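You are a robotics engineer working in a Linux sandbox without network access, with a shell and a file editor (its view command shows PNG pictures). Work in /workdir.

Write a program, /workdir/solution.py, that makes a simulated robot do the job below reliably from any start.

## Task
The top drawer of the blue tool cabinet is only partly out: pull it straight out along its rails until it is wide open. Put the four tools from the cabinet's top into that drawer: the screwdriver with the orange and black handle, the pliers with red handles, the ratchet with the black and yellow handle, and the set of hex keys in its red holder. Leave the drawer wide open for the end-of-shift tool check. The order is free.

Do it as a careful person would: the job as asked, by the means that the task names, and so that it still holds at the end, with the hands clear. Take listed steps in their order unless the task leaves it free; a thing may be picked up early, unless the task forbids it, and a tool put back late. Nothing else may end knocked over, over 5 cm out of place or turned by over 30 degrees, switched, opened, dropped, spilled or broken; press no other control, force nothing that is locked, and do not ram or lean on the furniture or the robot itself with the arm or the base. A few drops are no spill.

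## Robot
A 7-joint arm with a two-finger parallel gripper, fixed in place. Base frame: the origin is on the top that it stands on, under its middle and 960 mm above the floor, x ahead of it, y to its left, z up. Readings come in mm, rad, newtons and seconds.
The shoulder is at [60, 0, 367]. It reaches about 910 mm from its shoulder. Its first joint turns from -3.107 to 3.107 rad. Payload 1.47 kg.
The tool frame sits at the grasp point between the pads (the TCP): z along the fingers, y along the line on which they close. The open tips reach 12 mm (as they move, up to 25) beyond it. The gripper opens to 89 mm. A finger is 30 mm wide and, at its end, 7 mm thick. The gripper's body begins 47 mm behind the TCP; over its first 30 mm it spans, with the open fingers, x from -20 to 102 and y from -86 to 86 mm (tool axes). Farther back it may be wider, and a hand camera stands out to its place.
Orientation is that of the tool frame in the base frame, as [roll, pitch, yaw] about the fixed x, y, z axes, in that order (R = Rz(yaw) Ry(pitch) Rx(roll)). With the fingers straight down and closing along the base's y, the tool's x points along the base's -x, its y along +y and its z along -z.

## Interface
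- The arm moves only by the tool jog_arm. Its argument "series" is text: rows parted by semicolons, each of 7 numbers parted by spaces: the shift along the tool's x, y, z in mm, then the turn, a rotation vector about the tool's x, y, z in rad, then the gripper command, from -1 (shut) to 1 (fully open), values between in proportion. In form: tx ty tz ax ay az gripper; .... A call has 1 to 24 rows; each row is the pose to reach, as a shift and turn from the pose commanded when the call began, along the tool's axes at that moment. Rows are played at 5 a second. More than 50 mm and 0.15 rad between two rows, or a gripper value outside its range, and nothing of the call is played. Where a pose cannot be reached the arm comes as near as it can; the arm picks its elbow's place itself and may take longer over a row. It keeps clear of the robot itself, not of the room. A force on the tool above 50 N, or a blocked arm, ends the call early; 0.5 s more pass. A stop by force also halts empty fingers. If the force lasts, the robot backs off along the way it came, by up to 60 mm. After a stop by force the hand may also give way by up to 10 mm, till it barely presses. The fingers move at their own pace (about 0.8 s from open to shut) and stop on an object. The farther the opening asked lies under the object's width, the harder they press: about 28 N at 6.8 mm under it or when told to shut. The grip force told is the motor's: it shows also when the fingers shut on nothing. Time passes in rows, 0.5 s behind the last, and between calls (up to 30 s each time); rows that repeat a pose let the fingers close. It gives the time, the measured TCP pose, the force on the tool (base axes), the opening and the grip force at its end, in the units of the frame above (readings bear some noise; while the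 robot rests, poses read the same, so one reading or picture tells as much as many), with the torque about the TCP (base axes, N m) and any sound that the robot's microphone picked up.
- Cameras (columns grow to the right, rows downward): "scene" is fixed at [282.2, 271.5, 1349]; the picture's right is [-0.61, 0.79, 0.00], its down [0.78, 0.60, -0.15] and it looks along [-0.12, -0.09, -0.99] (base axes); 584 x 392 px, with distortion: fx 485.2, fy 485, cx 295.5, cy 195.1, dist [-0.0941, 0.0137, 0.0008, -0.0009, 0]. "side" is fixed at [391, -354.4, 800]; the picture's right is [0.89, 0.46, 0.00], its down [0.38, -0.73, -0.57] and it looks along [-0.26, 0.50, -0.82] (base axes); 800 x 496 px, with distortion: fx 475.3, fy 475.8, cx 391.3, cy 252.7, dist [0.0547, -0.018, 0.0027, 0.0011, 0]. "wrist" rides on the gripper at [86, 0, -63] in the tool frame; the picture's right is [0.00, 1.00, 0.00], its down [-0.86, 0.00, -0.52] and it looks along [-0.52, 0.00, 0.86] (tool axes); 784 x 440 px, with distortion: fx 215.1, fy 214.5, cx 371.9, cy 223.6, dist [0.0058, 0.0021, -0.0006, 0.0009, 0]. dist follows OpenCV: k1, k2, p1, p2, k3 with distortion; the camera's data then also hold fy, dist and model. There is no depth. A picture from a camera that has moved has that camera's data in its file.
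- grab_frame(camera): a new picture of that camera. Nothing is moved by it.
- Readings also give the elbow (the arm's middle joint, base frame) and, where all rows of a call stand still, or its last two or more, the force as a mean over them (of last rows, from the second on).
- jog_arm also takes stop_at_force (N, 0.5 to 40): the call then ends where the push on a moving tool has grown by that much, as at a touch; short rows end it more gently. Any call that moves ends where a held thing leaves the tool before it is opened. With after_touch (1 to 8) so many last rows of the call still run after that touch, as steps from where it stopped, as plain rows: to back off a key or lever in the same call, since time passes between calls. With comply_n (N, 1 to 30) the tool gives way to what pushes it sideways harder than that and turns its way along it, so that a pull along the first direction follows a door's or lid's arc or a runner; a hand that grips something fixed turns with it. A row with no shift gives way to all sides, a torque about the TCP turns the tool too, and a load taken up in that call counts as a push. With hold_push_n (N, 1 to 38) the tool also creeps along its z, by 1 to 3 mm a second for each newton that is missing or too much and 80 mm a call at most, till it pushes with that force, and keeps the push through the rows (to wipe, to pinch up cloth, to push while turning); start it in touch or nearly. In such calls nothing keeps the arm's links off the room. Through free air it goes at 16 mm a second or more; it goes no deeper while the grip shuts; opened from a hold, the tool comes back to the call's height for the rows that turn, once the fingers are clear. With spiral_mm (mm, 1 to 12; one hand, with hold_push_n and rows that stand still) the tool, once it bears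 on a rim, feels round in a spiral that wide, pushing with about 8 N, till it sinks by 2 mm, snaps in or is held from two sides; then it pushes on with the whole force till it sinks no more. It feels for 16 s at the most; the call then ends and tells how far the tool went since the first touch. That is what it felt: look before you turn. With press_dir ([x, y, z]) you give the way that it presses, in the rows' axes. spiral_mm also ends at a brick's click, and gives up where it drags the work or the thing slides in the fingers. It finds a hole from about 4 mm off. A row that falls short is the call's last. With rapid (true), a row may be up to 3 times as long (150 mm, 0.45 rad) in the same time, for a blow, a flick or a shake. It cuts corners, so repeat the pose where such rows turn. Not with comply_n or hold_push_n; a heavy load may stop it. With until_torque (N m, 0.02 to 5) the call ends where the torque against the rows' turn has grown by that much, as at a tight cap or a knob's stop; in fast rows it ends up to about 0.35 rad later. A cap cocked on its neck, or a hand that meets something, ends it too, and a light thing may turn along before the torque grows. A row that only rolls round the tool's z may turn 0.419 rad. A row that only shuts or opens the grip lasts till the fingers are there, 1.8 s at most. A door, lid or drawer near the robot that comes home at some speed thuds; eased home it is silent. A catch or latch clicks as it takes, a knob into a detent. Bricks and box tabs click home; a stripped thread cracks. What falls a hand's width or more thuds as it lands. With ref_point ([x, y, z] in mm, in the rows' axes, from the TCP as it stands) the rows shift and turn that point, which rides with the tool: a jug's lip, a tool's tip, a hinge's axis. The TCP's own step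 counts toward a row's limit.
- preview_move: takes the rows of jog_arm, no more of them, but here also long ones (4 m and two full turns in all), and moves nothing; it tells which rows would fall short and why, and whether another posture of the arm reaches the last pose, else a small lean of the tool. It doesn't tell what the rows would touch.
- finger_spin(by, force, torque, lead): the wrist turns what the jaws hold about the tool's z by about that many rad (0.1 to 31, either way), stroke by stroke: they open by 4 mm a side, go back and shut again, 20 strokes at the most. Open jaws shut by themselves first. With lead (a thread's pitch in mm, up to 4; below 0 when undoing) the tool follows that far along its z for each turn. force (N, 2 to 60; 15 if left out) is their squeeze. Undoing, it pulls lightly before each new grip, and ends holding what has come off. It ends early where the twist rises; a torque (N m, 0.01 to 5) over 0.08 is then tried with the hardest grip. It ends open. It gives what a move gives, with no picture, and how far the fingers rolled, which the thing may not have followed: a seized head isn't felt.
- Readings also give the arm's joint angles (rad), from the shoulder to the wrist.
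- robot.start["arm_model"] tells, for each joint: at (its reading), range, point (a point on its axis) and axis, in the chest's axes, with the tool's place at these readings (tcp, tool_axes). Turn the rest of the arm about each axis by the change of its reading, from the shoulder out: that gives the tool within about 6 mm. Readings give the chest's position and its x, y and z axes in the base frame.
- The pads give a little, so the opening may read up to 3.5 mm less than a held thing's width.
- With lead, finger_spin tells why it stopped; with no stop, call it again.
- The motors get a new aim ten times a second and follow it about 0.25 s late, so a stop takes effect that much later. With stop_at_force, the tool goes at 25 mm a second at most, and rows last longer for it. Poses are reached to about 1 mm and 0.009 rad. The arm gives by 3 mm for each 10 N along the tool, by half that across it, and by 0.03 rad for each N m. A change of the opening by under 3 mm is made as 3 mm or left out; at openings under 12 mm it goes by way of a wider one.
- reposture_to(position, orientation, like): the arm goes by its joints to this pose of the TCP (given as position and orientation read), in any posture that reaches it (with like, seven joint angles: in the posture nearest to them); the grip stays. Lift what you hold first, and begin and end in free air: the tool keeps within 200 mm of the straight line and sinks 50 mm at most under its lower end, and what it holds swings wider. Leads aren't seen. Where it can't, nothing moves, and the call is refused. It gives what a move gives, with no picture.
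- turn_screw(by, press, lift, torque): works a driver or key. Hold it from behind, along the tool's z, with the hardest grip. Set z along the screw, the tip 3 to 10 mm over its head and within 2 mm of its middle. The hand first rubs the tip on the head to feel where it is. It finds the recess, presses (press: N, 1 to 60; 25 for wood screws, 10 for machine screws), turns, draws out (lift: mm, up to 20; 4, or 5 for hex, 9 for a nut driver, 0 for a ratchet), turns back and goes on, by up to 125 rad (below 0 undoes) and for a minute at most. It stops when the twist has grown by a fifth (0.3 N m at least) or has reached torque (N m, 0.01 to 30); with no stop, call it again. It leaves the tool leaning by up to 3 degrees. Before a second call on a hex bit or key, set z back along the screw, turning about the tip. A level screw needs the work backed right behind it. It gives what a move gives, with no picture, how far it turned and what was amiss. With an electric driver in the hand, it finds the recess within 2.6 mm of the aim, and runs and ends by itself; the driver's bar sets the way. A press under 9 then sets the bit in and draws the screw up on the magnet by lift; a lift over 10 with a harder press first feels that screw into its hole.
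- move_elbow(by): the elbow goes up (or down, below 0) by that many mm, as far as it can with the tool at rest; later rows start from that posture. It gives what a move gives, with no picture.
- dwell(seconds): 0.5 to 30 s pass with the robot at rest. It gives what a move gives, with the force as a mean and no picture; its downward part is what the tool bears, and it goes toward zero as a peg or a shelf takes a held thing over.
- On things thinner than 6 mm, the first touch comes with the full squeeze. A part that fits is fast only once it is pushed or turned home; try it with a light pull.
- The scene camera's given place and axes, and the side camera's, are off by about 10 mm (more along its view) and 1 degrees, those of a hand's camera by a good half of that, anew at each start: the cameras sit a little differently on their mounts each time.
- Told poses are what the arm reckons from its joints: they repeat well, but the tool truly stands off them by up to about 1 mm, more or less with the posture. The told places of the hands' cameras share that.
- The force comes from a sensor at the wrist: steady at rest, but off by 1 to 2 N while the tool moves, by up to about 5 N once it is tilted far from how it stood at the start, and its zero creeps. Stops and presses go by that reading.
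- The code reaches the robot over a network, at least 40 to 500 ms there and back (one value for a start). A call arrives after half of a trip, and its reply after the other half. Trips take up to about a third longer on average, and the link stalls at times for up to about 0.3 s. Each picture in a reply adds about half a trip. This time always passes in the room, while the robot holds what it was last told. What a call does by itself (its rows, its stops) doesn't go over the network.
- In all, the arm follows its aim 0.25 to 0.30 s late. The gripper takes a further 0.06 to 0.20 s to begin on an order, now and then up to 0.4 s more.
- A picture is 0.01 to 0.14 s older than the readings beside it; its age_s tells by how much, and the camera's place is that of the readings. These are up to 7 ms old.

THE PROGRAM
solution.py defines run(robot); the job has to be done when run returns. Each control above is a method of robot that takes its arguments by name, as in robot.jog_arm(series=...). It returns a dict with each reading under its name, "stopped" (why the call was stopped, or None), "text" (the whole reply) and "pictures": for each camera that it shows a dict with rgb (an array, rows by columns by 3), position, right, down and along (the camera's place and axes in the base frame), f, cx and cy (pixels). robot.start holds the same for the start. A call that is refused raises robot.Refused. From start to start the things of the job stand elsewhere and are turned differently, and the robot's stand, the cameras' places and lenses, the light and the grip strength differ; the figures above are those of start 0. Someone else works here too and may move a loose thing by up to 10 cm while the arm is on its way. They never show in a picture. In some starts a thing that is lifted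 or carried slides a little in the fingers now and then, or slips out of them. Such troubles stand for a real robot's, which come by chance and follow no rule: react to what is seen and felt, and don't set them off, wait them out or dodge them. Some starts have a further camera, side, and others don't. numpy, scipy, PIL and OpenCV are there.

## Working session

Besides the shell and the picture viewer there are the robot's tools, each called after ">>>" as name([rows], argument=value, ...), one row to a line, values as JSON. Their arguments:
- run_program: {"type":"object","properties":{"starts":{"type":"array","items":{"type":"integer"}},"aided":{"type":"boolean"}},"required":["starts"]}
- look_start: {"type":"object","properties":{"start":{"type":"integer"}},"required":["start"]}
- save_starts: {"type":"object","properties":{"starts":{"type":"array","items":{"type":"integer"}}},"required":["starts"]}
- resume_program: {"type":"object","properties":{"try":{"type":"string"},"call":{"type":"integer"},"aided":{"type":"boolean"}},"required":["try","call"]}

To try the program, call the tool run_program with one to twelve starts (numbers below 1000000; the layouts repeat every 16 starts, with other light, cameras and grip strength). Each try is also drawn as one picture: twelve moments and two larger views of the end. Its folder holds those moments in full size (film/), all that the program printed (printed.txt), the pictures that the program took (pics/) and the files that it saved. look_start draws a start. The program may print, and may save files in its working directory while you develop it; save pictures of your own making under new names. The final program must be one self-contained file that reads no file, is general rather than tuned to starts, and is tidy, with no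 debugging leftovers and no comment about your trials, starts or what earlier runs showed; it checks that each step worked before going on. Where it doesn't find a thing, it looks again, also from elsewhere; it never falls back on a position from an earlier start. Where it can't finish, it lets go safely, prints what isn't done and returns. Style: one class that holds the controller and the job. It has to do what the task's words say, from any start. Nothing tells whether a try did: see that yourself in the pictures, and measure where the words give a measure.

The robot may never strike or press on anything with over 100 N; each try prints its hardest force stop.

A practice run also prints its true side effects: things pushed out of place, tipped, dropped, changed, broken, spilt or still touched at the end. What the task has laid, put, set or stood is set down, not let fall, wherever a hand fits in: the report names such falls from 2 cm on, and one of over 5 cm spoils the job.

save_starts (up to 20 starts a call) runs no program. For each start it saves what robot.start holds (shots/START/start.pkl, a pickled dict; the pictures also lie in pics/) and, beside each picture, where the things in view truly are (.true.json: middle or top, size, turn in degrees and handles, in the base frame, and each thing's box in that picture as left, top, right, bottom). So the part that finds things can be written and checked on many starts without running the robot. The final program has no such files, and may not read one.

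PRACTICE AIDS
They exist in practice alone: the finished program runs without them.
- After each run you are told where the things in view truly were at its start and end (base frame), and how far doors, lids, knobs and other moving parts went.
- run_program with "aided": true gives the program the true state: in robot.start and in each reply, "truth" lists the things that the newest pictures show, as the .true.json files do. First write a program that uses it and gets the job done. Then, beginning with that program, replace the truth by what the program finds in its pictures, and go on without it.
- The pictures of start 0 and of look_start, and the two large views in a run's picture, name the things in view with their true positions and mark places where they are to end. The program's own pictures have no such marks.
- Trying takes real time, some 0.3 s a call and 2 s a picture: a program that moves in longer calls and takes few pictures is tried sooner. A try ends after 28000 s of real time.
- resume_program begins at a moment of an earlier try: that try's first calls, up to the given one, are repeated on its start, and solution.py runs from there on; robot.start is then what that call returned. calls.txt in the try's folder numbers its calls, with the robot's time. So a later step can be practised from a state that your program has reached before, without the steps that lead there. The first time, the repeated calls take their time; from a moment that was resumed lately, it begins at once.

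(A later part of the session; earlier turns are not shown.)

```bash
cd /workdir && ls dev && wc -l dev/main.py solution.py && diff dev/main.py dev/main_v6.py && echo same && cat dev/main.py
```

```text
base.py
data.py
ev.py
exp_grip.py
geo.py
kin.py
lib.py
main.py
main_v2.py
main_v3.py
main_v4.py
main_v5.py
main_v6.py
probe.py
rect.py
show.py
slide2.py
slips.py
t1.py
t2.py
t3.py
t4.py
vis.py
  979 dev/main.py
  983 solution.py
 1962 total
same
"""Pull the tool cabinet's top drawer wide open and lay the four tools from the cabinet's top into it.

Lengths are in mm and angles in rad. A pose is a 4 x 4 matrix, in the base frame unless said otherwise.
The cabinet's frame has its origin on the mat, at the middle of the top's front edge, with x along that
edge, away from the end that bears the robot's stand, and y the way the drawer opens. A tool's frame has
its origin on the surface under the tool's middle, with x toward its working end.
"""
import functools
import itertools
from collections import namedtuple

import cv2
import numpy as np
from scipy.ndimage import maximum_filter1d
from scipy.optimize import least_squares
from scipy.spatial.transform import Rotation

# The cabinet.
TOP_HALF, TOP_DEPTH = 340.0, 460.0
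RIM_WIDTH, RIM_Z = 8.0, 10.0
DRAWER_HALF, DRAWER_FLOOR_Z, DRAWER_FRONT_Z = 288.0, -108.0, -30.0
FRONT_THICKNESS, HANDLE_DEPTH = 15.0, 39.0
WIDE_OPEN = 370.0

# The robot.
SHOULDER = np.array([60.0, 0.0, 0.0])
STAND = (-137, -137, 60), (137, 212, 1000)
STAND_FOOT = (-110, -110, 0), (110, 110, 60)
FULLY_OPEN = 88.8
MAX_TWIST = 2.1
WRIST_BACK, LEAST_WRIST_REACH = 300.0, 208.0

# The tools, made of round bars (colour, x0, y0, x1, y1, width, low z, high z).
# A tool stays level in a grip within `leeway` of its `balance` point; `max_roll` limits the hand's lean across it.
Shape = namedtuple("Shape", "name middle_z balance leeway max_roll bars")


def pliers(spread):
    """The pliers, with each handle swung out about the joint by that angle."""
    joint, handles = 50, []
    for side in 1, -1:
        closed = np.array([-87, -35, 16]) + side * np.array([20j, 21j, 14j])
        bends = joint + (closed - joint) / np.exp(1j * side * spread)
        handles += [("red", a.real, a.imag, b.real, b.imag, 15, 0, 17) for a, b in zip(bends, bends[1:])]
    return Shape("pliers", 8, 0, 12, 0.07, (*handles, ("steel", 28, 0, 84, 0, 23 + 40 * spread, 2, 14)))


HEX_KEYS = Shape("hex keys", 18, 0, 30, 0.3, (
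    ("red", -52, 15.5, 52, 15.5, 6, 0, 28), ("red", -52, -15.5, 52, -15.5, 6, 0, 28),
    ("yellow", -48, -8, 33, -8, 8, 14, 24), ("steel", -48, 4, 15, 4, 15, 14, 22)))
TIPPED_HEX_KEYS = Shape("hex keys", 20, 0, 20, 0.2, (("red", -52, 0, 52, 0, 31, 0, 36),))
SCREWDRIVER = Shape("screwdriver", 15, -42, 24, 0.4, (
    ("orange", -100, 0, -82, 0, 31, 1, 29), ("black", -82, 0, -24, 0, 33, 0, 31), ("orange", -24, 0, 0, 0, 26, 2, 28),
    ("streak", 0, 0, 88, 0, 6, 12, 18), ("black", 88, 0, 100, 0, 6, 12, 18)))
RATCHET = Shape("ratchet", 13, 37, 8, 0.3, (
    ("yellow", -100, 0, -81, 0, 28, 1, 26), ("black", -81, 0, -21, 0, 29, 0, 27), ("yellow", -21, 0, 4, 0, 24, 2, 24),
    ("steel", 4, 0, 68, 0, 14, 7, 17), ("steel", 68, 0, 99, 0, 32, 3, 25)))
SHAPES = (HEX_KEYS, TIPPED_HEX_KEYS, SCREWDRIVER, RATCHET, *map(pliers, (0, 0.085, 0.17, 0.26)))
NAMES = tuple(dict.fromkeys(shape.name for shape in SHAPES))
WIDEST_GRIP = 52.0
COLOURS = ("red", "orange", "yellow", "steel", "streak")
FOUND_SCORE, NEAR_SCORE, HALF_HIDDEN_SCORE = 0.48, 0.38, 0.25

# The job. In the cabinet's frame, views are hand poses (x, y, z, yaw) and places are (x, depth behind the front).
LIFT = 45.0
LANE_X = 135.0
PLACES = ((135, 95), (135, 165), (-85, 95), (-85, 165), (135, 235), (-85, 235), (135, 130), (-85, 130),
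          *itertools.product((170, 25, -150), range(95, 271, 35)))
MOST_SAG = 21.0
MAX_TRIES = 10
TOP_VIEWS = ((215, -215, 220, 0), (200, -140, 200, 1.0), (190, -330, 200, -1.2), (130, -100, 140, 0.2),
             (130, -350, 140, -0.2))
DRAWER_VIEWS = ((120, 190, 130, 0), (130, 200, 120, 1.3), (-20, 240, 120, 1.6), (150, 90, 130, -0.8))

Sighting = namedtuple("Sighting", "shape place score")
Spot = namedtuple("Spot", "frame width height central")
Grasp = namedtuple("Grasp", "hand opening width tool_in_hand balanced")


class Trouble(Exception):
    """A step of the job didn't work."""


def pose(position=(0, 0, 0), turn=(0, 0, 0)):
    """The pose at a position, turned by roll, pitch and yaw."""
    matrix = np.eye(4)
    matrix[:3, :3] = Rotation.from_euler("xyz", turn).as_matrix()
    matrix[:3, 3] = position
    return matrix


def flat(x=0.0, y=0.0, z=0.0, yaw=0.0):
    return pose((x, y, z), (0, 0, yaw))


def fingers_down(x, y, z, yaw):
    return pose((x, y, z), (np.pi, 0, yaw))


def raised(frame, height):
    return flat(z=height) @ frame


def backed(hand, length=LIFT):
    """The hand drawn back along its fingers."""
    return hand @ flat(z=-length)


def moved(frame, points):
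    return np.asarray(points, float) @ frame[:3, :3].T + frame[:3, 3]


def inverse(frame):
    return np.linalg.inv(frame)


def distance(a, b):
    return np.linalg.norm(a[:3, 3] - b[:3, 3])


def wrap(angle):
    return (angle + np.pi) % (2 * np.pi) - np.pi


def heading(frame):
    return np.arctan2(frame[1, 0], frame[0, 0])


def bearing(frame):
    return np.arctan2(frame[1, 3] - SHOULDER[1], frame[0, 3] - SHOULDER[0])


def twist(hand):
    """How far the hand's camera side is turned from pointing away from the arm's base."""
    return wrap(heading(hand) - bearing(hand))


def reach(frame):
    return np.linalg.norm((frame[:3, 3] - SHOULDER)[:2])


def easy(hand):
    """Whether the arm holds a pose without winding up its wrist or swinging its elbow aside."""
    return abs(twist(hand)) < MAX_TWIST and reach(backed(hand, WRIST_BACK)) > LEAST_WRIST_REACH


def drawn_out(hand, radius):
    """The same pose, shifted away from the arm's base until it is at least that far from it."""
    shift = max(0.0, radius - reach(hand))
    return flat(shift * np.cos(bearing(hand)), shift * np.sin(bearing(hand))) @ hand


def at_least(hand, z):
    """The same pose, raised until it is at least that high."""
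    return raised(hand, max(0.0, z - hand[2, 3]))


def viewpoint(hand):
    """A pose in free air from which the hand camera sees what the fingers are to go down on."""
    return drawn_out(at_least(raised(backed(hand), 100 - LIFT), 60), 270)


def shifts(*lengths):
    """Level shifts by these lengths in all directions."""
    return [flat(length * np.cos(angle), length * np.sin(angle))
            for length in lengths for angle in np.arange(16) * np.pi / 8]


def lattice(xs, ys, zs):
    return np.array(list(itertools.product(xs, ys, zs)), float)


def tip_reach(opening):
    """How far the fingertips stand out beyond the TCP."""
    return np.interp(opening, (0, 18, 31, 44, 58, 71, 89), (24.5, 25.3, 25.0, 23.7, 21.6, 18.5, 12.3))


@functools.cache
def hand_outline(opening):
    """Points on the fingers, the gripper's body and its camera, in the hand's frame."""
    parts = [lattice([-62], [-17, 0, 17], [-80, -125]), lattice([72, 88, 104], [-18, 0, 18], [-52, -100])]
    for back, thickness in (0, 0), (0, 7), (10, 9), (20, 12), (35, 20), (47, 26), (58, 31), (70, 37), (82, 42):
        side = opening / 2 + thickness
        parts.append(lattice(np.linspace(-15, 15, 5), [-side, side], [tip_reach(opening) - back]))
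    for back, half in (47, 25), (62, 29), (77, 33), (100, 38), (130, 38):
        parts.append(lattice([-half, half], np.linspace(-42, 42, 7), [-back]))
        parts.append(lattice([-15, 0, 15], [-52, 52], [-back]))
    return np.vstack(parts)


def bars(shape):
    """For each bar of a tool: its colour, its frame, and the corners of its box in that frame."""
    for colour, x0, y0, x1, y1, width, low, high in shape.bars:
        yield (colour, flat(x0, y0, 0, np.arctan2(y1 - y0, x1 - x0)),
               np.array([0, -width / 2, low]), np.array([np.hypot(x1 - x0, y1 - y0), width / 2, high]))


def tool_outline(shape):
    """Points on a tool, in its own frame."""
    return np.vstack([moved(frame, lattice(np.linspace(0, high[0], 12), [low[1], high[1]], [low[2], high[2]]))
                      for _, frame, low, high in bars(shape)])


def pinch_spots(shape):
    """Where to pinch a tool, across all of it or across one bar at its side."""
    outline = tool_outline(shape)
    central = shape.balance + shape.leeway * np.linspace(-1, 1, 5)
    others = np.arange(outline[:, 0].min() + 5, outline[:, 0].max(), 15)
    for x in *central, *others[abs(others - shape.balance) > shape.leeway]:
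        _, half_width, height = np.abs(outline[abs(outline[:, 0] - x) < 15]).max(0)
        yield Spot(flat(x), 2 * half_width, height, x in central)
    for _, frame, _, (length, half_width, height) in bars(shape):
        if abs(frame[1, 3]) > half_width:
            yield Spot(frame @ flat(length / 2), 2 * half_width, height, False)


def sweep(path, points):
    """Where points that ride with the hand get to along a path."""
    return np.vstack([moved(hand, points) for hand in path])


def box(frame, low, high, margin):
    return inverse(frame), np.subtract(low, margin), np.add(high, margin)


def clearance(points, boxes):
    """The least gap between points and boxes; below zero where a point lies inside one."""
    gaps = []
    for into_box, low, high in boxes:
        local = moved(into_box, points)
        gaps.append(np.maximum(low - local, local - high).max(-1).min())
    return min(gaps, default=np.inf)


def passes(points, shift, boxes):
    """Whether points can be shifted without getting into boxes, or deeper into them than they are."""
    path = [flat(*share * shift[:3, 3]) for share in np.linspace(0, 1, 20)]
    return clearance(sweep(path, points), boxes) > min(0.0, clearance(points, boxes)) - 0.5


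def camera_pose(picture):
    frame = pose(picture["position"])
    frame[:3, :3] = np.column_stack([picture["right"], picture["down"], picture["along"]])
    return frame


def rectify(picture, image, camera, frame, xs, ys):
    """An image laid out like the picture, resampled on the grid xs, ys of a frame's plane; NaN where unseen."""
    grid = np.stack([*np.meshgrid(xs, ys), np.zeros((len(ys), len(xs)))], -1)
    x, y, z = np.moveaxis(moved(inverse(camera) @ frame, grid), -1, 0)
    x, y = x / np.maximum(z, 1), y / np.maximum(z, 1)
    k1, k2, p1, p2, k3 = picture.get("dist", np.zeros(5))
    r2 = x * x + y * y
    radial = 1 + k1 * r2 + k2 * r2 ** 2 + k3 * r2 ** 3
    u = picture["cx"] + picture["f"] * (x * radial + 2 * p1 * x * y + p2 * (r2 + 2 * x * x))
    v = picture["cy"] + picture.get("fy", picture["f"]) * (y * radial + 2 * p2 * x * y + p1 * (r2 + 2 * y * y))
    outside = (z < 1) | (np.sqrt(r2) > 0.65 * np.hypot(*image.shape[:2]) / picture["f"])
    u[outside] = v[outside] = -10
    return cv2.remap(image.astype(np.float32), u.astype(np.float32), v.astype(np.float32), cv2.INTER_LINEAR,
                     borderValue=(np.nan,) * 4)


def blueness(rgb):
    red, _, blue = np.moveaxis(rgb.astype(np.float32), -1, 0)
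    return np.clip((blue - red) / (blue + 40) - 0.1, 0, 1)


def blue_lines(picture, span):
    """How clearly a picture shows narrow blue stripes, on a square grid at the height of the rim."""
    view = np.nan_to_num(rectify(picture, blueness(picture["rgb"]), camera_pose(picture), flat(z=RIM_Z), span, span))
    return np.clip(cv2.morphologyEx(view, cv2.MORPH_TOPHAT, np.ones((15, 15))) / 0.15, 0, 1)


def guess_cabinet(pictures):
    """The cabinet's rough pose: where its blue rim and drawer front fit best round the robot's stand."""
    step = 4
    span = np.arange(-1000, 1001, step)
    lines = cv2.GaussianBlur(sum(blue_lines(picture, span) for picture in pictures), (0, 0), 1.5)
    half, depth, mid = int((TOP_HALF - RIM_WIDTH / 2) / step), int((TOP_DEPTH - RIM_WIDTH) / step), len(span) // 2
    rows, cols = np.ogrid[mid:mid + depth, mid:mid + half]
    best, cabinet = -1, None
    for degrees in range(360):
        turned = cv2.warpAffine(lines, cv2.getRotationMatrix2D((mid, mid), degrees, 1), lines.shape)
        across, along = cv2.blur(turned, (2 * half, 1)), cv2.blur(turned, (1, depth))
        front = maximum_filter1d(across[:, cols[0]], 80, axis=0)[rows[:, 0] + 52]
        score = (across[rows, cols] + across[rows - depth, cols] + 0.5 * front
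                 + along[rows - depth // 2, cols - half] + along[rows - depth // 2, cols + half])
        if score.max() > best:
            row, col = np.unravel_index(score.argmax(), score.shape)
            best = score.max()
            cabinet = flat(yaw=np.radians(degrees)) @ flat(col * step, row * step + RIM_WIDTH / 2)
    return cabinet


def blue_edge(picture, camera, frame, half_length, low, high, stripe):
    """Points of a frame's plane at which the first (0) or last (-1) blue stripe between y = low and high ends."""
    xs, ys = np.arange(-half_length, half_length, 8.0), np.arange(low, high, 0.5)
    rgb = picture["rgb"].astype(np.float32)
    paint = (rgb[..., 2] - rgb[..., 0]) * (blueness(rgb) > 0)
    points = []
    for x, profile in zip(xs, rectify(picture, paint, camera, frame, xs, ys).T):
        blue = np.flatnonzero(profile > 25)
        if len(blue):
            near = np.nan_to_num(profile) * (np.abs(ys - ys[blue[stripe]]) < 30)
            end = np.flatnonzero(near > 0.45 * near.max())[-1]
            if end + 8 < len(ys) and np.isfinite(profile[end + 8]):
                points.append((x, ys[end], 0))
    return np.reshape(points, (-1, 3))


def fit_rim(pictures, cabinet):
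    """Fit the cabinet's pose and the hand camera's mounting error to the rim in hand pictures.

    Returns both, or None where the pictures don't show enough of the rim.
    """
    sides = [(flat(0, 0, RIM_Z), TOP_HALF), (flat(0, -TOP_DEPTH, RIM_Z, np.pi), TOP_HALF),
             (flat(TOP_HALF, -TOP_DEPTH / 2, RIM_Z, -np.pi / 2), TOP_DEPTH / 2),
             (flat(-TOP_HALF, -TOP_DEPTH / 2, RIM_Z, np.pi / 2), TOP_DEPTH / 2)]
    likely_error = np.array([200, 200, 0.2, 5, 5, 8, 0.01, 0.01, 0.01])

    def unpack(values):
        return cabinet @ flat(values[0], values[1], 0, values[2]), pose(values[3:6], values[6:])

    def misses(values):
        fitted, mount = unpack(values)
        for told, side, rays in edges:
            camera = inverse(fitted @ side) @ told @ mount
            turned = rays @ camera[:3, :3].T
            yield (camera[1, 3] - camera[2, 3] * turned[:, 1] / turned[:, 2]) * turned[:, 2] ** 2

    def residuals(values):
        return np.concatenate([*misses(values), 2 * values / likely_error])

    best = np.zeros(9)
    for band in 60, 20, 12:
        fitted, mount = unpack(best)
        edges = []
        for picture, (side, half_length) in itertools.product(pictures, sides):
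            camera = camera_pose(picture) @ mount
            if (inverse(fitted @ side) @ camera)[1, 3] < 0:
                points = blue_edge(picture, camera, fitted @ side, half_length - 10, -band, band, 0)
                rays = moved(inverse(camera) @ fitted @ side, points)
                edges.append((camera_pose(picture), side, rays / np.linalg.norm(rays, axis=1, keepdims=True)))
< truncated lines 372-721 >
...     hand = raised(pinch, place[2, 3] + tip_z - lowest)
                shifted = place @ flat(y=aside) @ inverse(place) @ hand
                path = [backed(shifted, length) for length in (0, 12, 25, LIFT)]
                if width + gap < FULLY_OPEN and clearance(sweep(path, outline), boxes) > 0:
                    yield Grasp(shifted, width + gap, width, inverse(hand) @ place, balanced)
                    break

    def choose_grasp(self, name):
        """The plainest grasp that the arm reaches, or None."""
        return next((grasp for grasp in itertools.islice(self.grasps(name), 100)
                     if self.in_reach(viewpoint(grasp.hand), backed(grasp.hand), grasp.hand, backed(grasp.hand),
                                      opening=grasp.opening)), None)

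    def holding(self, grasp, x, y, z):
        """The hand's pose that holds a tool at a point of the cabinet's frame, level and parallel to its front."""
        hands = [self.cabinet @ flat(x, y, z, yaw) @ inverse(grasp.tool_in_hand) for yaw in (0, np.pi)]
        return min(hands, key=lambda hand: abs(twist(hand)))

    def free_places(self, name, grasp, blocked):
        """Hand poses that lay a gripped tool on the drawer's floor, apart from where any tool lies now."""
        tool = moved(grasp.tool_in_hand, tool_outline(self.seen[name].shape))
        boxes, taken = self.obstacles(but=name), [*self.tool_boxes(None, 16), *blocked]
        for x, behind_front in PLACES:
            end = self.holding(grasp, x, self.drawer_out - behind_front, DRAWER_FLOOR_Z)
            if (clearance(moved(end, tool), taken) > 0
                    and clearance(moved(end, hand_outline(grasp.width + 20)), boxes) > 0):
                yield end

    def carries(self, name, grasp, blocked):
        """Ways to a free place in the drawer, as the legs lift, across, down and the pose at the end.

        A tool from the top crosses the rim parallel to it and goes down right behind it, so that it is
        more than LIFT above a surface only briefly and can't fall with one end left on the rim.
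        """
        shape = self.seen[name].shape
        load = np.vstack([moved(grasp.tool_in_hand, tool_outline(shape)), hand_outline(grasp.width)])
        boxes, above = self.obstacles(but=name), raised(self.hand, LIFT)

        def clear(start, *goals):
            return clearance(sweep([start, *self.route(*goals, step=15, start=start)], load), boxes) > 0

        def supported(hand):
            x, y, _ = (inverse(self.cabinet) @ hand)[:3, 3]
            return abs(x) < TOP_HALF - 30 and 30 - TOP_DEPTH < y and (y > 0) == (hand[2, 3] < 0)

        def across(goal):
            turns = [shift @ above for shift in shifts(70, 140)]
            turns = sorted(filter(supported, turns), key=lambda turn: distance(above, turn) + distance(turn, goal))
            ways = [[goal], *([turn, goal] for turn in turns)]
            return itertools.islice((way for way in ways if clear(above, *way)), 2)

        edge = self.holding(grasp, LANE_X, -50, LIFT)
        to_edge = list(across(edge)) if above[2, 3] > 0 else None
        for end in self.free_places(name, grasp, blocked):
            low = raised(end, LIFT)
            if to_edge is None:
                yield from (([above], way, [], end) for way in across(low))
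            elif to_edge:
                downs = ([self.holding(grasp, LANE_X, y, z + LIFT) for z in (0, DRAWER_FLOOR_Z)] + [low]
                         for y in (90, 115, 145, 180))
                down = next((down for down in downs if clear(edge, *down)), None)
                yield from (([above], way, down, end) for way in to_edge if down)

    def ways_out(self, name, *lengths):
        """Level shifts by these lengths that bring a tool to a free place without running it into anything."""
        shape, place, _ = self.seen[name]
        tool = moved(place, tool_outline(shape))
        boxes, taken = self.obstacles(but=name), self.tool_boxes(name, 20)
        return [shift for shift in shifts(*lengths)
                if clearance(moved(shift, tool), taken) > 0 and passes(tool, shift, boxes)]

    def slides(self, name, grasp):
        """Ways to slide a pinched tool toward the open part of its surface, as hand poses at the end."""
        place, hand = self.seen[name].place, moved(self.hand, hand_outline(grasp.width + 18))
        middle = self.drawer_area()[0] if self.in_drawer(name) else self.cabinet @ flat(TOP_HALF / 2, -TOP_DEPTH / 2)
        for shift in sorted(self.ways_out(name, 40, 70, 100), key=lambda shift: distance(shift @ place, middle)):
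            if easy(shift @ self.hand) and passes(hand, shift, self.obstacles(but=name)):
                yield shift @ self.hand

    def pushes(self, name):
        """Ways to push a tool with the shut fingertips, the farthest from the stand first, as (start, end)."""
        place, fingers, stand = self.seen[name].place, hand_outline(0), flat(*np.mean(STAND, 0))
        boxes, others = self.obstacles(), self.obstacles(but=name)
        for shift in sorted(self.ways_out(name, 60, 100, 140), key=lambda shift: -distance(shift @ place, stand)):
            way = shift[:3, 3] / np.linalg.norm(shift[:3, 3])
            for lean, turn in itertools.product((0, 0.2, 0.4, 0.6), (0, -0.5, 0.5, -1, 1)):
                hand = backed(pose(place[:3, 3], (np.pi, lean, bearing(place) + turn)), tip_reach(0))
                hand = raised(hand, place[2, 3] + 3 - moved(hand, fingers)[:, 2].min())
                starts = (flat(*-behind * way) @ hand for behind in range(30, 140, 10))
                start = next((start for start in starts
                              if clearance(sweep([start, backed(start)], fingers), boxes) > 3), None)
                if (start is not None and easy(start) and easy(shift @ start)
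                        and passes(moved(start, fingers), shift, others)):
                    yield start, shift @ start

    # The job

    def choose_handle_grip(self):
        """Hand poses on the drawer's handle: now, shortly before the end of its travel, and past that end."""
        stand = [box(np.eye(4), *STAND, 60)]
        outs = np.maximum(self.drawer_out, (0, WIDE_OPEN - 12, WIDE_OPEN + 30))
        for x, yaw in itertools.product((0, 50, 100, 150), (0, np.pi)):
            grip, near, end = (self.cabinet @ fingers_down(x, y, DRAWER_FRONT_Z - 5, yaw)
                               for y in outs + (HANDLE_DEPTH - FRONT_THICKNESS) / 2)
            if (max(abs(twist(grip)), abs(twist(end))) < MAX_TWIST
                    and clearance(moved(grip, hand_outline(FULLY_OPEN)), stand) > 0
                    and self.in_reach(raised(grip, 150), grip, end, opening=FULLY_OPEN)):
                return grip, near, end
        raise Trouble("the drawer's handle is out of reach")

    def open_drawer(self):
        """Pinch the handle and the drawer's front from above, draw them out and ease them up to the rails' stop."""
        thickness = FRONT_THICKNESS + HANDLE_DEPTH
        for force in 10, 20, 30:
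            grip, near, end = self.choose_handle_grip()
            self.opening = FULLY_OPEN
            self.move(raised(grip, 150), raised(grip, 35))
            if not self.feel(grip, 8):
                self.shut_gently(thickness)
                if abs(self.width - thickness) < 8 and not self.feel(near, force):
                    self.feel(end, force, step=1.5)
                self.set_fingers(thickness + 24)
            self.move(raised(self.hand, 100))
            if self.drawer_is_wide_open():
                return
        raise Trouble("the drawer doesn't come wide open")

    def pinch(self, name, grasp):
        """Check a planned grasp from close by and shut the fingers on the tool; returns the grasp taken."""
        self.opening = FULLY_OPEN
        self.move(viewpoint(grasp.hand))
        if reach(grasp.hand) < 330 and abs(self.joints[2]) > 0.3:
            self.straighten()
        self.look_again(name, NEAR_SCORE)
        grasp = self.choose_grasp(name)
        if grasp is None:
            raise Trouble(f"there was no room to grip the {name}")
        self.set_fingers(grasp.opening)
        self.move(backed(grasp.hand))
        self.feel(grasp.hand, 5)
        if distance(self.hand, grasp.hand) > 5:
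            raise Trouble(f"the fingers met something on their way down to the {name}")
        if self.tries[name] < 4 and self.look_again(name, HALF_HIDDEN_SCORE) > self.seen[name].shape.leeway + 10:
            raise Trouble(f"the {name} no longer lay between the fingers")
        self.set_fingers(0)
        self.picked_at = self.hand
        if abs(self.width - grasp.width) > 6:
            raise Trouble(f"the grip on the {name} had the wrong width")
        return grasp

    def let_go(self):
        self.set_fingers(self.width + 18)
        self.picked_at = None
        self.move(backed(self.hand))

    def slide(self, name, grasp):
        """Draw a pinched tool over its surface to where there is more room round it."""
        for end in itertools.islice(self.slides(name, grasp), 20):
            if self.in_reach(end, opening=grasp.width):
                self.play(self.route(raised(self.hand, 3)))
                self.feel(raised(end, 3), 12)
                self.feel(raised(self.hand, -3), 6)
                self.let_go()
                return
        raise Trouble(f"there was no clear way for the {name}")

    def push(self, name):
        """Push a tool that can't be pinched to where there is more room round it."""
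        for start, end in itertools.islice(self.pushes(name), 60):
            if self.in_reach(viewpoint(start), backed(start), start, end, backed(end), opening=0):
                self.move(viewpoint(start))
                self.look_again(name, NEAR_SCORE)
                self.set_fingers(0)
                self.move(backed(start))
                if not self.feel(start, 5):
                    self.feel(end, 12)
                self.move(backed(self.hand))
                return
        raise Trouble(f"there was no room to grip or push the {name}")

    def lower(self, name, grasp, end):
        """Lower a gripped tool until it rests on something; returns whether that is the drawer's floor.

        A tool that has sagged or tilted in the fingers touches early, and a firmer press lays it flat.
        """
        touched = self.feel(raised(end, -8), 6)
        if touched and distance(self.hand, end) > 7:
            self.feel(raised(end, -8), 10)
        if not touched or abs(self.width - grasp.width) > 10:
            raise Trouble(f"the {name} slipped")
        return distance(self.hand, end) < MOST_SAG

    def carry(self, name, grasp, blocked=()):
        """Bring a gripped tool down on the drawer's floor; returns False where there is no way there."""
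        for lift, across, down, end in itertools.islice(self.carries(name, grasp, blocked), 12):
            if self.in_reach(*lift, *across, *down, end, opening=grasp.width):
                self.move(*lift, step=12)
                self.move(*across, step=25)
                self.move(*down, step=25)
                taken = box(end @ grasp.tool_in_hand, (0, 0, 0), (0, 0, 0), 20)
                return self.lower(name, grasp, end) or self.carry(name, grasp, (*blocked, taken))
        if blocked:
            raise Trouble(f"there was no free place for the {name}")
        return False

    def stow(self, name):
        """Lay a tool in the drawer, or, where it can't be carried from its place, bring it to a better one."""
        grasp = self.choose_grasp(name)
        if grasp is None:
            self.push(name)
            return
        grasp = self.pinch(name, grasp)
        if not (grasp.balanced and self.carry(name, grasp)):
            self.slide(name, grasp)
            return
        self.let_go()
        self.opening = FULLY_OPEN
        self.move(raised(self.hand, 85))
        if name not in self.spot(self.picture(), self.stowed | {name}, self.drawer_area()):
            raise Trouble(f"the {name} didn't show in the drawer")
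        self.stowed.add(name)

    def recover(self):
        """Set down whatever is still held, in the drawer or where it came from, and lift the hand clear."""
        if self.picked_at is not None:
            self.note(self.robot.dwell(seconds=1))
            if self.width > 3 and distance(self.hand, self.picked_at) > 5:
                if self.hand[2, 3] > 0:
                    self.play(self.route(at_least(self.hand, self.picked_at[2, 3] + LIFT),
                                         raised(self.picked_at, LIFT), step=20))
                self.feel(raised(self.hand, -200), 6)
            self.set_fingers(self.width + 18)
            self.picked_at = None
        self.play(self.route(backed(self.hand), step=20))

    def to_do(self):
        return {name for name in NAMES if name not in self.stowed and self.tries[name] < MAX_TRIES}

    def stow_next(self):
        """Find the tools still to do and work on one: the least tried, and of those the nearest to the drawer."""
        names = self.to_do()
        self.locate(names)
        for name in names - set(self.seen):
            self.tries[name] += 3
        if names & set(self.seen):
            name = min(names & set(self.seen),
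                       key=lambda tool: (self.tries[tool], -(inverse(self.cabinet) @ self.seen[tool].place)[1, 3]))
            self.tries[name] += 2 if self.in_drawer(name) else 1
            self.stow(name)

    def stow_tools(self):
        """Go on until a last look shows every tool laid in the drawer, or the tries are used up."""
        for _ in range(len(NAMES) * MAX_TRIES):
            try:
                if self.to_do():
                    self.stow_next()
                else:
                    self.stowed &= self.search(set(NAMES), DRAWER_VIEWS, self.drawer_area())
                    if not self.to_do():
                        return
            except (Trouble, self.robot.Refused) as trouble:
                print(f"Looking again: {trouble}.")
                self.recover()

    def report(self):
        undone = [f"the {name} didn't show in the drawer" if not self.in_drawer(name)
                  else f"the {name} lay in the drawer without having been set down properly"
                  for name in NAMES if name not in self.stowed]
        if self.drawer_out is None or self.drawer_out < WIDE_OPEN - 8:
            undone.append("the drawer isn't wide open")
        print(f"Not done: {'; '.join(undone)}." if undone else "All four tools lie in the wide open drawer.")

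    def run(self):
        try:
            self.find_cabinet()
            self.open_drawer()
            self.stow_tools()
            if not self.drawer_is_wide_open():
                self.open_drawer()
        except (Trouble, self.robot.Refused) as trouble:
            print(f"Stopped: {trouble}.")
            self.recover()
        self.report()


def run(robot):
    DrawerJob(robot).run()
```

```bash
cd /workdir && cp dev/main.py solution.py && sed -n 290,560p solution.py
```

```text
            best = score.max()
            cabinet = flat(yaw=np.radians(degrees)) @ flat(col * step, row * step + RIM_WIDTH / 2)
    return cabinet


def blue_edge(picture, camera, frame, half_length, low, high, stripe):
    """Points of a frame's plane at which the first (0) or last (-1) blue stripe between y = low and high ends."""
    xs, ys = np.arange(-half_length, half_length, 8.0), np.arange(low, high, 0.5)
    rgb = picture["rgb"].astype(np.float32)
    paint = (rgb[..., 2] - rgb[..., 0]) * (blueness(rgb) > 0)
    points = []
    for x, profile in zip(xs, rectify(picture, paint, camera, frame, xs, ys).T):
        blue = np.flatnonzero(profile > 25)
        if len(blue):
            near = np.nan_to_num(profile) * (np.abs(ys - ys[blue[stripe]]) < 30)
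            end = np.flatnonzero(near > 0.45 * near.max())[-1]
            if end + 8 < len(ys) and np.isfinite(profile[end + 8]):
                points.append((x, ys[end], 0))
    return np.reshape(points, (-1, 3))


def fit_rim(pictures, cabinet):
    """Fit the cabinet's pose and the hand camera's mounting error to the rim in hand pictures.

    Returns both, or None where the pictures don't show enough of the rim.
    """
    sides = [(flat(0, 0, RIM_Z), TOP_HALF), (flat(0, -TOP_DEPTH, RIM_Z, np.pi), TOP_HALF),
             (flat(TOP_HALF, -TOP_DEPTH / 2, RIM_Z, -np.pi / 2), TOP_DEPTH / 2),
             (flat(-TOP_HALF, -TOP_DEPTH / 2, RIM_Z, np.pi / 2), TOP_DEPTH / 2)]
    likely_error = np.array([200, 200, 0.2, 5, 5, 8, 0.01, 0.01, 0.01])

    def unpack(values):
        return cabinet @ flat(values[0], values[1], 0, values[2]), pose(values[3:6], values[6:])

    def misses(values):
        fitted, mount = unpack(values)
        for told, side, rays in edges:
            camera = inverse(fitted @ side) @ told @ mount
            turned = rays @ camera[:3, :3].T
            yield (camera[1, 3] - camera[2, 3] * turned[:, 1] / turned[:, 2]) * turned[:, 2] ** 2

    def residuals(values):
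        return np.concatenate([*misses(values), 2 * values / likely_error])

    best = np.zeros(9)
    for band in 60, 20, 12:
        fitted, mount = unpack(best)
        edges = []
        for picture, (side, half_length) in itertools.product(pictures, sides):
            camera = camera_pose(picture) @ mount
            if (inverse(fitted @ side) @ camera)[1, 3] < 0:
                points = blue_edge(picture, camera, fitted @ side, half_length - 10, -band, band, 0)
                rays = moved(inverse(camera) @ fitted @ side, points)
                edges.append((camera_pose(picture), side, rays / np.linalg.norm(rays, axis=1, keepdims=True)))
        best = least_squares(residuals, best, x_scale=likely_error, loss="soft_l1", f_scale=band / 20).x
    fits = [np.sum(np.abs(miss) < 2) for miss in misses(best)]
    seen_sides = sum(sum(n for n, edge in zip(fits, edges) if edge[1] is side) > 25 for side, _ in sides)
    return unpack(best) if seen_sides >= 3 and np.all(np.abs(best) < 3.5 * likely_error) else None


def ramp(value, low, high):
    return np.clip((value - low) / (high - low), 0, 1)


def colour_shares(rgb, step):
    """How much each pixel of a view of a dark surface, at step mm a pixel, belongs to each of COLOURS.

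    A streak is a thin rod, which mirrors either the lamps or the dark.
    """
    seen = np.isfinite(rgb[..., 0])
    hsv = cv2.cvtColor(np.nan_to_num(rgb) / 255, cv2.COLOR_RGB2HSV)
    hue, saturation, value = (hsv[..., 0] + 90) % 360 - 90, hsv[..., 1], hsv[..., 2]
    ground = np.median(value[seen]) if seen.any() else 1.0
    vivid = ramp(saturation * value, 0.08, 0.18) * ramp(saturation, 0.12, 0.24)
    red = vivid * ramp(hue, -35, -20) * ramp(hue, 18, 9)
    orange = vivid * ramp(hue, 8, 16) * ramp(hue, 43, 34)
    yellow = vivid * ramp(hue, 32, 41) * ramp(hue, 85, 70)
    orange = np.maximum(orange, yellow * ramp(value, 0.93, 0.99) * ramp(hue, 58, 48))
    plain = 1 - np.maximum.reduce([red, orange, yellow])
    around = cv2.medianBlur((255 * value).astype(np.uint8), 21 // step) / 255
    streak = plain * np.maximum(ramp(value - around, 0.05, 0.2), ramp(1 - value / (around + 0.01), 0.2, 0.5))
    return np.dstack([red, orange, yellow, plain * ramp(value, ground + 0.08, ground + 0.3), streak]).astype(np.float32)


def cast(points, eye, z):
    """Where the rays from an eye through points meet the level plane at z."""
    return (eye + (points - eye) * (eye[2] - z) / (eye[2] - points[:, 2:]))[:, :2]


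def template(shape, eye):
    """Weights at 1 mm a pixel for a tool as seen from a point in its frame, drawn on the plane through its middle.

    They reward each bar's colour where the bar shows and punish that colour close by.
    """
    mid = 144
    labels = np.full((2 * mid + 1, 2 * mid + 1), -1, np.int16)
    for z, (index, (_, frame, low, high)) in itertools.product(np.arange(0.5, 37), enumerate(bars(shape))):
        if low[2] < z < high[2]:
            half = high[1] * np.sqrt(1 - ((2 * z - low[2] - high[2]) / (high[2] - low[2])) ** 2)
            corners = moved(frame, [(0, -half, z), (high[0], -half, z), (high[0], half, z), (0, half, z)])
            cv2.fillConvexPoly(labels, np.round(cast(corners, eye, shape.middle_z) + mid).astype(np.int32), index)
    weights = np.zeros((*labels.shape, len(COLOURS)), np.float32)
    coloured = [(bar[0], labels == index) for index, bar in enumerate(shape.bars) if bar[0] in COLOURS]
    for colour, mask in coloured:
        alike = np.any([other for name, other in coloured if name == colour], axis=0)
        near = cv2.distanceTransform((~mask).astype(np.uint8), cv2.DIST_L2, 3) < 12
        near &= cv2.distanceTransform((~alike).astype(np.uint8), cv2.DIST_L2, 3) > 2
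        weights[..., COLOURS.index(colour)] += mask / max(mask.sum(), 1) - near / max(near.sum(), 1)
    return weights / len(coloured)


def match(picture, camera, shape, weights, frame, half_size, step, angles, known):
    """The best sighting of a tool, leaving out known ones, with its middle within half_size of a frame under it."""
    used = weights.any(axis=(0, 1))
    weights = cv2.GaussianBlur(weights[..., used], (0, 0), step / 2)[::step, ::step] * step ** 2
    mid = len(weights) // 2
    xs, ys = (step * np.arange(-(int(half / step) + mid), int(half / step) + mid + 1) for half in half_size)
    view = rectify(picture, picture["rgb"], camera, raised(frame, shape.middle_z), xs, ys)
    shares = colour_shares(view, step)[..., used].copy()
    for other in known:
        outline = moved(inverse(frame) @ other.place, 1.15 * tool_outline(other.shape))
        pixels = (cast(outline, (inverse(frame) @ camera)[:3, 3], shape.middle_z) - (xs[0], ys[0])) / step
        cv2.fillConvexPoly(shares, cv2.convexHull(pixels.astype(np.int32)), 0)
    best = Sighting(shape, frame, -1.0)
    for angle in angles:
        turned = cv2.warpAffine(weights, cv2.getRotationMatrix2D((mid, mid), -np.degrees(angle), 1), weights.shape[:2])
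        _, score, _, (col, row) = cv2.minMaxLoc(cv2.matchTemplate(shares, turned, cv2.TM_CCORR))
        if score > best.score:
            best = Sighting(shape, frame @ flat(xs[col + mid], ys[row + mid], 0, angle), score)
    return best


def refine(picture, camera, shape, place, known=()):
    """The best sighting of a tool close to a place."""
    weights = template(shape, (inverse(place) @ camera)[:3, 3])
    return match(picture, camera, shape, weights, place, (30, 12), 1, np.radians(np.arange(-6, 7)), known)


def find_tool(picture, camera, shape, area, known):
    """The best sighting of a tool in a rectangle of a surface."""
    weights = template(shape, np.array([0, 0, 1000]))
    rough = match(picture, camera, shape, weights, *area, 3, np.radians(np.arange(0, 360, 5)), known)
    return refine(picture, camera, shape, rough.place, known)


def find_tools(picture, camera, names, area, known):
    """Sightings of these tools by name; the clearest is taken first, so that no other is mistaken for it."""
    found = {}
    candidates = [find_tool(picture, camera, shape, area, known) for shape in SHAPES if shape.name in names]
    while candidates and (best := max(candidates, key=lambda sighting: sighting.score)).score > FOUND_SCORE:
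        found[best.shape.name] = best
        candidates = [other if distance(other.place, best.place) > 65
                      else find_tool(picture, camera, other.shape, area, [*known, *found.values()])
                      for other in candidates if other.shape.name not in found]
    return found


class DrawerJob:
    """Drives the arm through the job."""

    def __init__(self, robot):
        self.robot = robot
        self.note(robot.start)
        self.opening = FULLY_OPEN
        self.mount = np.eye(4)
        self.cabinet = None
        self.drawer_out = None
        self.seen = {}
        self.stowed = set()
        self.tries = dict.fromkeys(NAMES, 0)
        self.picked_at = None

    # Moving

    def note(self, reply):
        self.hand = pose(reply["position"], reply["orientation"])
        self.joints = np.array(reply["joint angles"])
        self.width = reply["gripper_width"]
        return reply

    def route(self, *goals, step=40, start=None):
        """Poses in straight lines from the hand through the goals, turning the way that spares the last joint."""
        path, here = [], self.hand if start is None else start
        wound = self.joints[6] / 2 if start is None else 0.0
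        yaw = bearing(here) + wrap(twist(here) + wound) - wound
        for goal in goals:
            turn = bearing(goal) + twist(goal) - yaw
            lean = Rotation.from_matrix((inverse(flat(yaw=turn) @ here) @ goal)[:3, :3]).as_rotvec()
            count = int(max(distance(here, goal) / step, (abs(turn) + np.linalg.norm(lean)) / 0.13)) + 1
            for share in np.arange(1, count + 1) / count:
                point = flat(yaw=share * turn) @ here
                point[:3, :3] = point[:3, :3] @ Rotation.from_rotvec(share * lean).as_matrix()
                point[:3, 3] = here[:3, 3] + share * (goal[:3, 3] - here[:3, 3])
                path.append(point)
            here, yaw = goal, yaw + turn
        return path

    def detour(self, goal, radius=330):
        """Waypoints toward a goal that keep their distance from the arm's base."""
        path = self.route(goal, step=10)
        points = [path[len(path) * fifths // 5] for fifths in range(1, 5)]
        return [drawn_out(point, radius) for point in points] if min(map(reach, points)) < radius else []

    def series(self, path, opening):
        rows, last = [], np.zeros(3)
        for point in path:
            offset = inverse(self.hand) @ point
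            turn = Rotation.from_matrix(offset[:3, :3]).as_rotvec()
            last = turn * (1 - 2 * np.pi / np.linalg.norm(turn)) if turn @ last < -1 else turn
            rows.append(" ".join(f"{value:.4f}" for value in (*offset[:3, 3], *last, 2 * opening / FULLY_OPEN - 1)))
        return "; ".join(rows)

    def play(self, path, **options):
        """Follow a path; returns why the arm stopped early, or None."""
        for first in range(0, len(path), 20):
            series = self.series(path[first:first + 20], self.opening)
            stopped = self.note(self.robot.jog_arm(series=series, **options))["stopped"]
            if stopped or distance(self.hand, path[:first + 20][-1]) > 10:
                return stopped or "out of reach"
        return None

    def move(self, *goals, step=40):
        stopped = self.play(self.route(*goals, step=step))
        if stopped:
            raise Trouble(f"a move ended early ({stopped})")

    def feel(self, goal, force, step=8):
        """Go slowly toward a goal; returns whether something stopped the hand on the way."""
        return self.play(self.route(goal, step=step), stop_at_force=force) is not None

    def set_fingers(self, opening):
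        self.opening = min(opening, FULLY_OPEN)
        self.play([self.hand])

    def shut_gently(self, width):
        """Shut the fingers in small steps on something rigid of about that width."""
        for opening in *np.arange(width + 14, width - 3, -4), 0:
            self.set_fingers(opening)

    def in_reach(self, *goals, opening):
        path = self.route(*goals)
        corners = {len(self.route(*goals[:count + 1])) - 1 for count in range(len(goals))}
        rows = [path[index] for index in sorted(corners | set(range(0, len(path), len(path) // 14 + 1)))]
        return "would fall short" not in self.robot.preview_move(series=self.series(rows, opening))["text"]

    def straighten(self):
        """Bring the elbow back over the line from the base to the empty hand, which must be in free air."""
        if abs(self.joints[4]) > 0.8:
            self.note(self.robot.move_elbow(by=300))
        if abs(self.joints[2]) > 0.3 or abs(self.joints[4]) > 0.4:
            try:
                self.note(self.robot.reposture_to(
                    position=list(self.hand[:3, 3]),
                    orientation=list(Rotation.from_matrix(self.hand[:3, :3]).as_euler("xyz")),
                    like=[bearing(self.hand), 0.0, 0.0, 2.5, 0.0, 0.7, -twist(self.hand)]))
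            except self.robot.Refused as refusal:
                print(f"The arm keeps its posture: {refusal}")

    def go_to_view(self, x, y, z, yaw):
        """Bring the empty hand as near as it gets to a pose high above the cabinet, and take a picture."""
        view = self.cabinet @ fingers_down(x, y, z, yaw)
        if self.hand[2, 3] < 110:
            self.move(drawn_out(at_least(self.hand, 120), 270))
        self.opening = FULLY_OPEN
        if abs(self.joints[4]) > 1.2:
            self.play(self.route(drawn_out(at_least(self.hand, 200), 350)))
            self.straighten()
        self.play(self.route(*self.detour(view), view))
        if self.hand[2, 3] > 180:
            self.straighten()
        return self.picture()
```

```bash
cd /workdir && sed -n 560,725p solution.py
```

```text
        return self.picture()

    # Seeing

    def picture(self, camera="wrist"):
        return self.robot.grab_frame(camera=camera)["pictures"][camera]

    def find_cabinet(self):
        """Guess the cabinet's pose from afar, then measure it with the hand camera from three directions."""
        cameras = list(self.robot.start["pictures"])
        for group in cameras, *([camera] for camera in cameras):
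            self.cabinet = guess_cabinet([self.picture(camera) for camera in group])
            yaws = np.copysign(1.5, self.joints[6]) * np.arange(-1, 2)
            pictures = [self.go_to_view(215, -215, 220, yaw) for yaw in yaws]
            fit = fit_rim(pictures, self.cabinet)
            if fit:
                self.cabinet, self.mount = fit
                if any(self.measure_drawer(picture) for picture in pictures):
                    return
        raise Trouble("the cabinet and its drawer weren't found")

    def measure_drawer(self, picture):
        """Update how far the drawer's front stands out of the cabinet; returns whether the picture shows it."""
        camera = camera_pose(picture) @ self.mount
        frame = raised(self.cabinet, DRAWER_FRONT_Z)
        edge = blue_edge(picture, camera, frame, DRAWER_HALF, 20, WIDE_OPEN + 50, -1)[:, 1]
        if len(edge) < 20 or np.sum(np.abs(edge - np.median(edge)) < 3) < max(20, len(edge) / 2):
            return False
        self.drawer_out = np.median(edge)
        return True

    def drawer_is_wide_open(self):
        if not any(self.measure_drawer(self.go_to_view(*view)) for view in DRAWER_VIEWS):
            raise Trouble("the drawer's front can't be seen")
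        return self.drawer_out > WIDE_OPEN - 8

    def top_area(self):
        return self.cabinet @ flat(0, -TOP_DEPTH / 2), (TOP_HALF, TOP_DEPTH / 2)

    def drawer_area(self):
        back, front = -30, self.drawer_out - FRONT_THICKNESS
        return self.cabinet @ flat(0, (front + back) / 2, DRAWER_FLOOR_Z), (DRAWER_HALF, (front - back) / 2)

    def spot(self, picture, names, area):
        """Record where the picture shows these tools in an area; returns the names of those it shows."""
        known = [sighting for name, sighting in self.seen.items()
                 if name not in names and abs(sighting.place[2, 3] - area[0][2, 3]) < 1]
        found = find_tools(picture, camera_pose(picture) @ self.mount, names, area, known)
        self.seen.update(found)
        return set(found)

    def search(self, names, views, area, also=frozenset()):
        """Look from one view after another until all these tools are found; returns the names found."""
        found = set()
        for view in views:
            if not names <= found:
                found |= self.spot(self.go_to_view(*view), (names | also) - found, area)
        return found

    def locate(self, names):
        """Look for tools on the top and then in the drawer, and forget those that show in neither.

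        After failed tries the search begins from another view.
        """
        for name in names:
            self.seen.pop(name, None)
        first = max(self.tries[name] for name in names) // 2 % 3
        for count in 2, None:
            self.search(names - set(self.seen), (TOP_VIEWS[first:] + TOP_VIEWS[:first])[:count], self.top_area())
            self.search(names - set(self.seen), DRAWER_VIEWS[:count], self.drawer_area(), also=self.stowed)

    def look_again(self, name, least_score):
        """Measure a tool's place from close by; returns how far that is from where it was last seen."""
        shape, place, _ = self.seen[name]
        picture = self.picture()
        sighting = refine(picture, camera_pose(picture) @ self.mount, shape, place)
        if sighting.score < least_score:
            raise Trouble(f"the {name} no longer lay where last seen")
        self.seen[name] = sighting
        return distance(place, sighting.place)

    # Planning

    def in_drawer(self, name):
        return name in self.seen and self.seen[name].place[2, 3] < DRAWER_FRONT_Z

    def obstacles(self, but=None):
        """Boxes round the robot's stand, the cabinet, the drawer and the tools, each with room to spare."""
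        inner, front = TOP_HALF - RIM_WIDTH, self.drawer_out - FRONT_THICKNESS
        fixed = [((-TOP_HALF, -TOP_DEPTH, -70), (TOP_HALF, 0, -6), 3),
                 ((-TOP_HALF, -RIM_WIDTH, 0), (TOP_HALF, 0, RIM_Z), 2),
                 ((-TOP_HALF, -TOP_DEPTH, 0), (TOP_HALF, RIM_WIDTH - TOP_DEPTH, RIM_Z), 2),
                 ((inner, -TOP_DEPTH, 0), (TOP_HALF, 0, RIM_Z), 2),
                 ((-TOP_HALF, -TOP_DEPTH, 0), (-inner, 0, RIM_Z), 2),
                 ((DRAWER_HALF, 0, -200), (TOP_HALF, front, DRAWER_FRONT_Z), 4),
                 ((-TOP_HALF, 0, -200), (-DRAWER_HALF, front, DRAWER_FRONT_Z), 4),
                 ((-TOP_HALF, front, -200), (TOP_HALF, self.drawer_out + HANDLE_DEPTH, DRAWER_FRONT_Z), 4)]
        return [box(np.eye(4), *STAND, 12), box(np.eye(4), *STAND_FOOT, 3),
                *(box(self.cabinet, *part) for part in fixed), *self.tool_boxes(but, 2.5)]

    def tool_boxes(self, but, margin):
        return [box(place @ frame, low * (1, 1, 0), high, margin)
                for shape, place, _ in self.seen.values() if shape.name != but
                for _, frame, low, high in bars(shape)]

    def pinches(self, name):
        """Ways to shut on a tool, the plainest first, as (hand, fingertips' height, width, whether it balances).

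        The fingertips go right down to the surface, or else stay just high enough to clear the rim.
        """
        shape, place, _ = self.seen[name]
        steep = [roll for roll in (-0.45, -0.25, 0.25, 0.45) if abs(roll) > shape.max_roll]
        options = []
        for spot, flip, pitch, roll, tip_z in itertools.product(
                pinch_spots(shape), (0, np.pi), np.arange(-4, 5) * 0.15,
                (*shape.max_roll * np.linspace(-1, 1, 7), *steep), (1.2, RIM_Z + 3)):
            hand = place @ spot.frame @ pose((0, 0, shape.middle_z), (np.pi + roll, pitch, flip))
            hand = backed(hand, tip_reach(spot.width) - shape.middle_z)
            if tip_z < spot.height - 10 and easy(hand):
                balanced = spot.central and roll not in steep and tip_z < shape.middle_z - 3
                cost = ((0.3 * abs(spot.frame[0, 3] - shape.balance) / shape.leeway if balanced else 1.3)
                        + abs(pitch) + 2.5 * abs(roll) + tip_z / 40
                        + 0.06 * abs(twist(hand)) + 0.03 * abs(wrap(heading(hand) - heading(self.hand))))
                options.append((cost, hand, tip_z, spot.width, balanced))
        return [option[1:] for option in sorted(options, key=lambda option: option[0])]

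    def grasps(self, name):
        """Ways to pinch a tool with the hand clear of everything on its way down, the plainest first."""
        place, boxes = self.seen[name].place, self.obstacles()
        for pinch, tip_z, width, balanced in self.pinches(name):
            for gap, aside in (26, 0), (16, 0), (20, 5), (20, -5), (9, 0):
                outline = hand_outline(width + gap)
                lowest = moved(pinch, np.vstack([outline, hand_outline(min(width, WIDEST_GRIP))]))[:, 2].min()
                hand = raised(pinch, place[2, 3] + tip_z - lowest)
                shifted = place @ flat(y=aside) @ inverse(place) @ hand
                path = [backed(shifted, length) for length in (0, 12, 25, LIFT)]
                if width + gap < FULLY_OPEN and clearance(sweep(path, outline), boxes) > 0:
                    yield Grasp(shifted, width + gap, width, inverse(hand) @ place, balanced)
                    break

    def choose_grasp(self, name):
        """The plainest grasp that the arm reaches, or None."""
        return next((grasp for grasp in itertools.islice(self.grasps(name), 100)
                     if self.in_reach(viewpoint(grasp.hand), backed(grasp.hand), grasp.hand, backed(grasp.hand),
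                                      opening=grasp.opening)), None)

    def holding(self, grasp, x, y, z):
        """The hand's pose that holds a tool at a point of the cabinet's frame, level and parallel to its front."""
        hands = [self.cabinet @ flat(x, y, z, yaw) @ inverse(grasp.tool_in_hand) for yaw in (0, np.pi)]
        return min(hands, key=lambda hand: abs(twist(hand)))

    def free_places(self, name, grasp, blocked):
        """Hand poses that lay a gripped tool on the drawer's floor, apart from where any tool lies now."""
        tool = moved(grasp.tool_in_hand, tool_outline(self.seen[name].shape))
        boxes, taken = self.obstacles(but=name), [*self.tool_boxes(None, 16), *blocked]
        for x, behind_front in PLACES:
            end = self.holding(grasp, x, self.drawer_out - behind_front, DRAWER_FLOOR_Z)
            if (clearance(moved(end, tool), taken) > 0
                    and clearance(moved(end, hand_outline(grasp.width + 20)), boxes) > 0):
                yield end

    def carries(self, name, grasp, blocked):
        """Ways to a free place in the drawer, as the legs lift, across, down and the pose at the end.

        A tool from the top crosses the rim parallel to it and goes down right behind it, so that it is
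        more than LIFT above a surface only briefly and can't fall with one end left on the rim.
```

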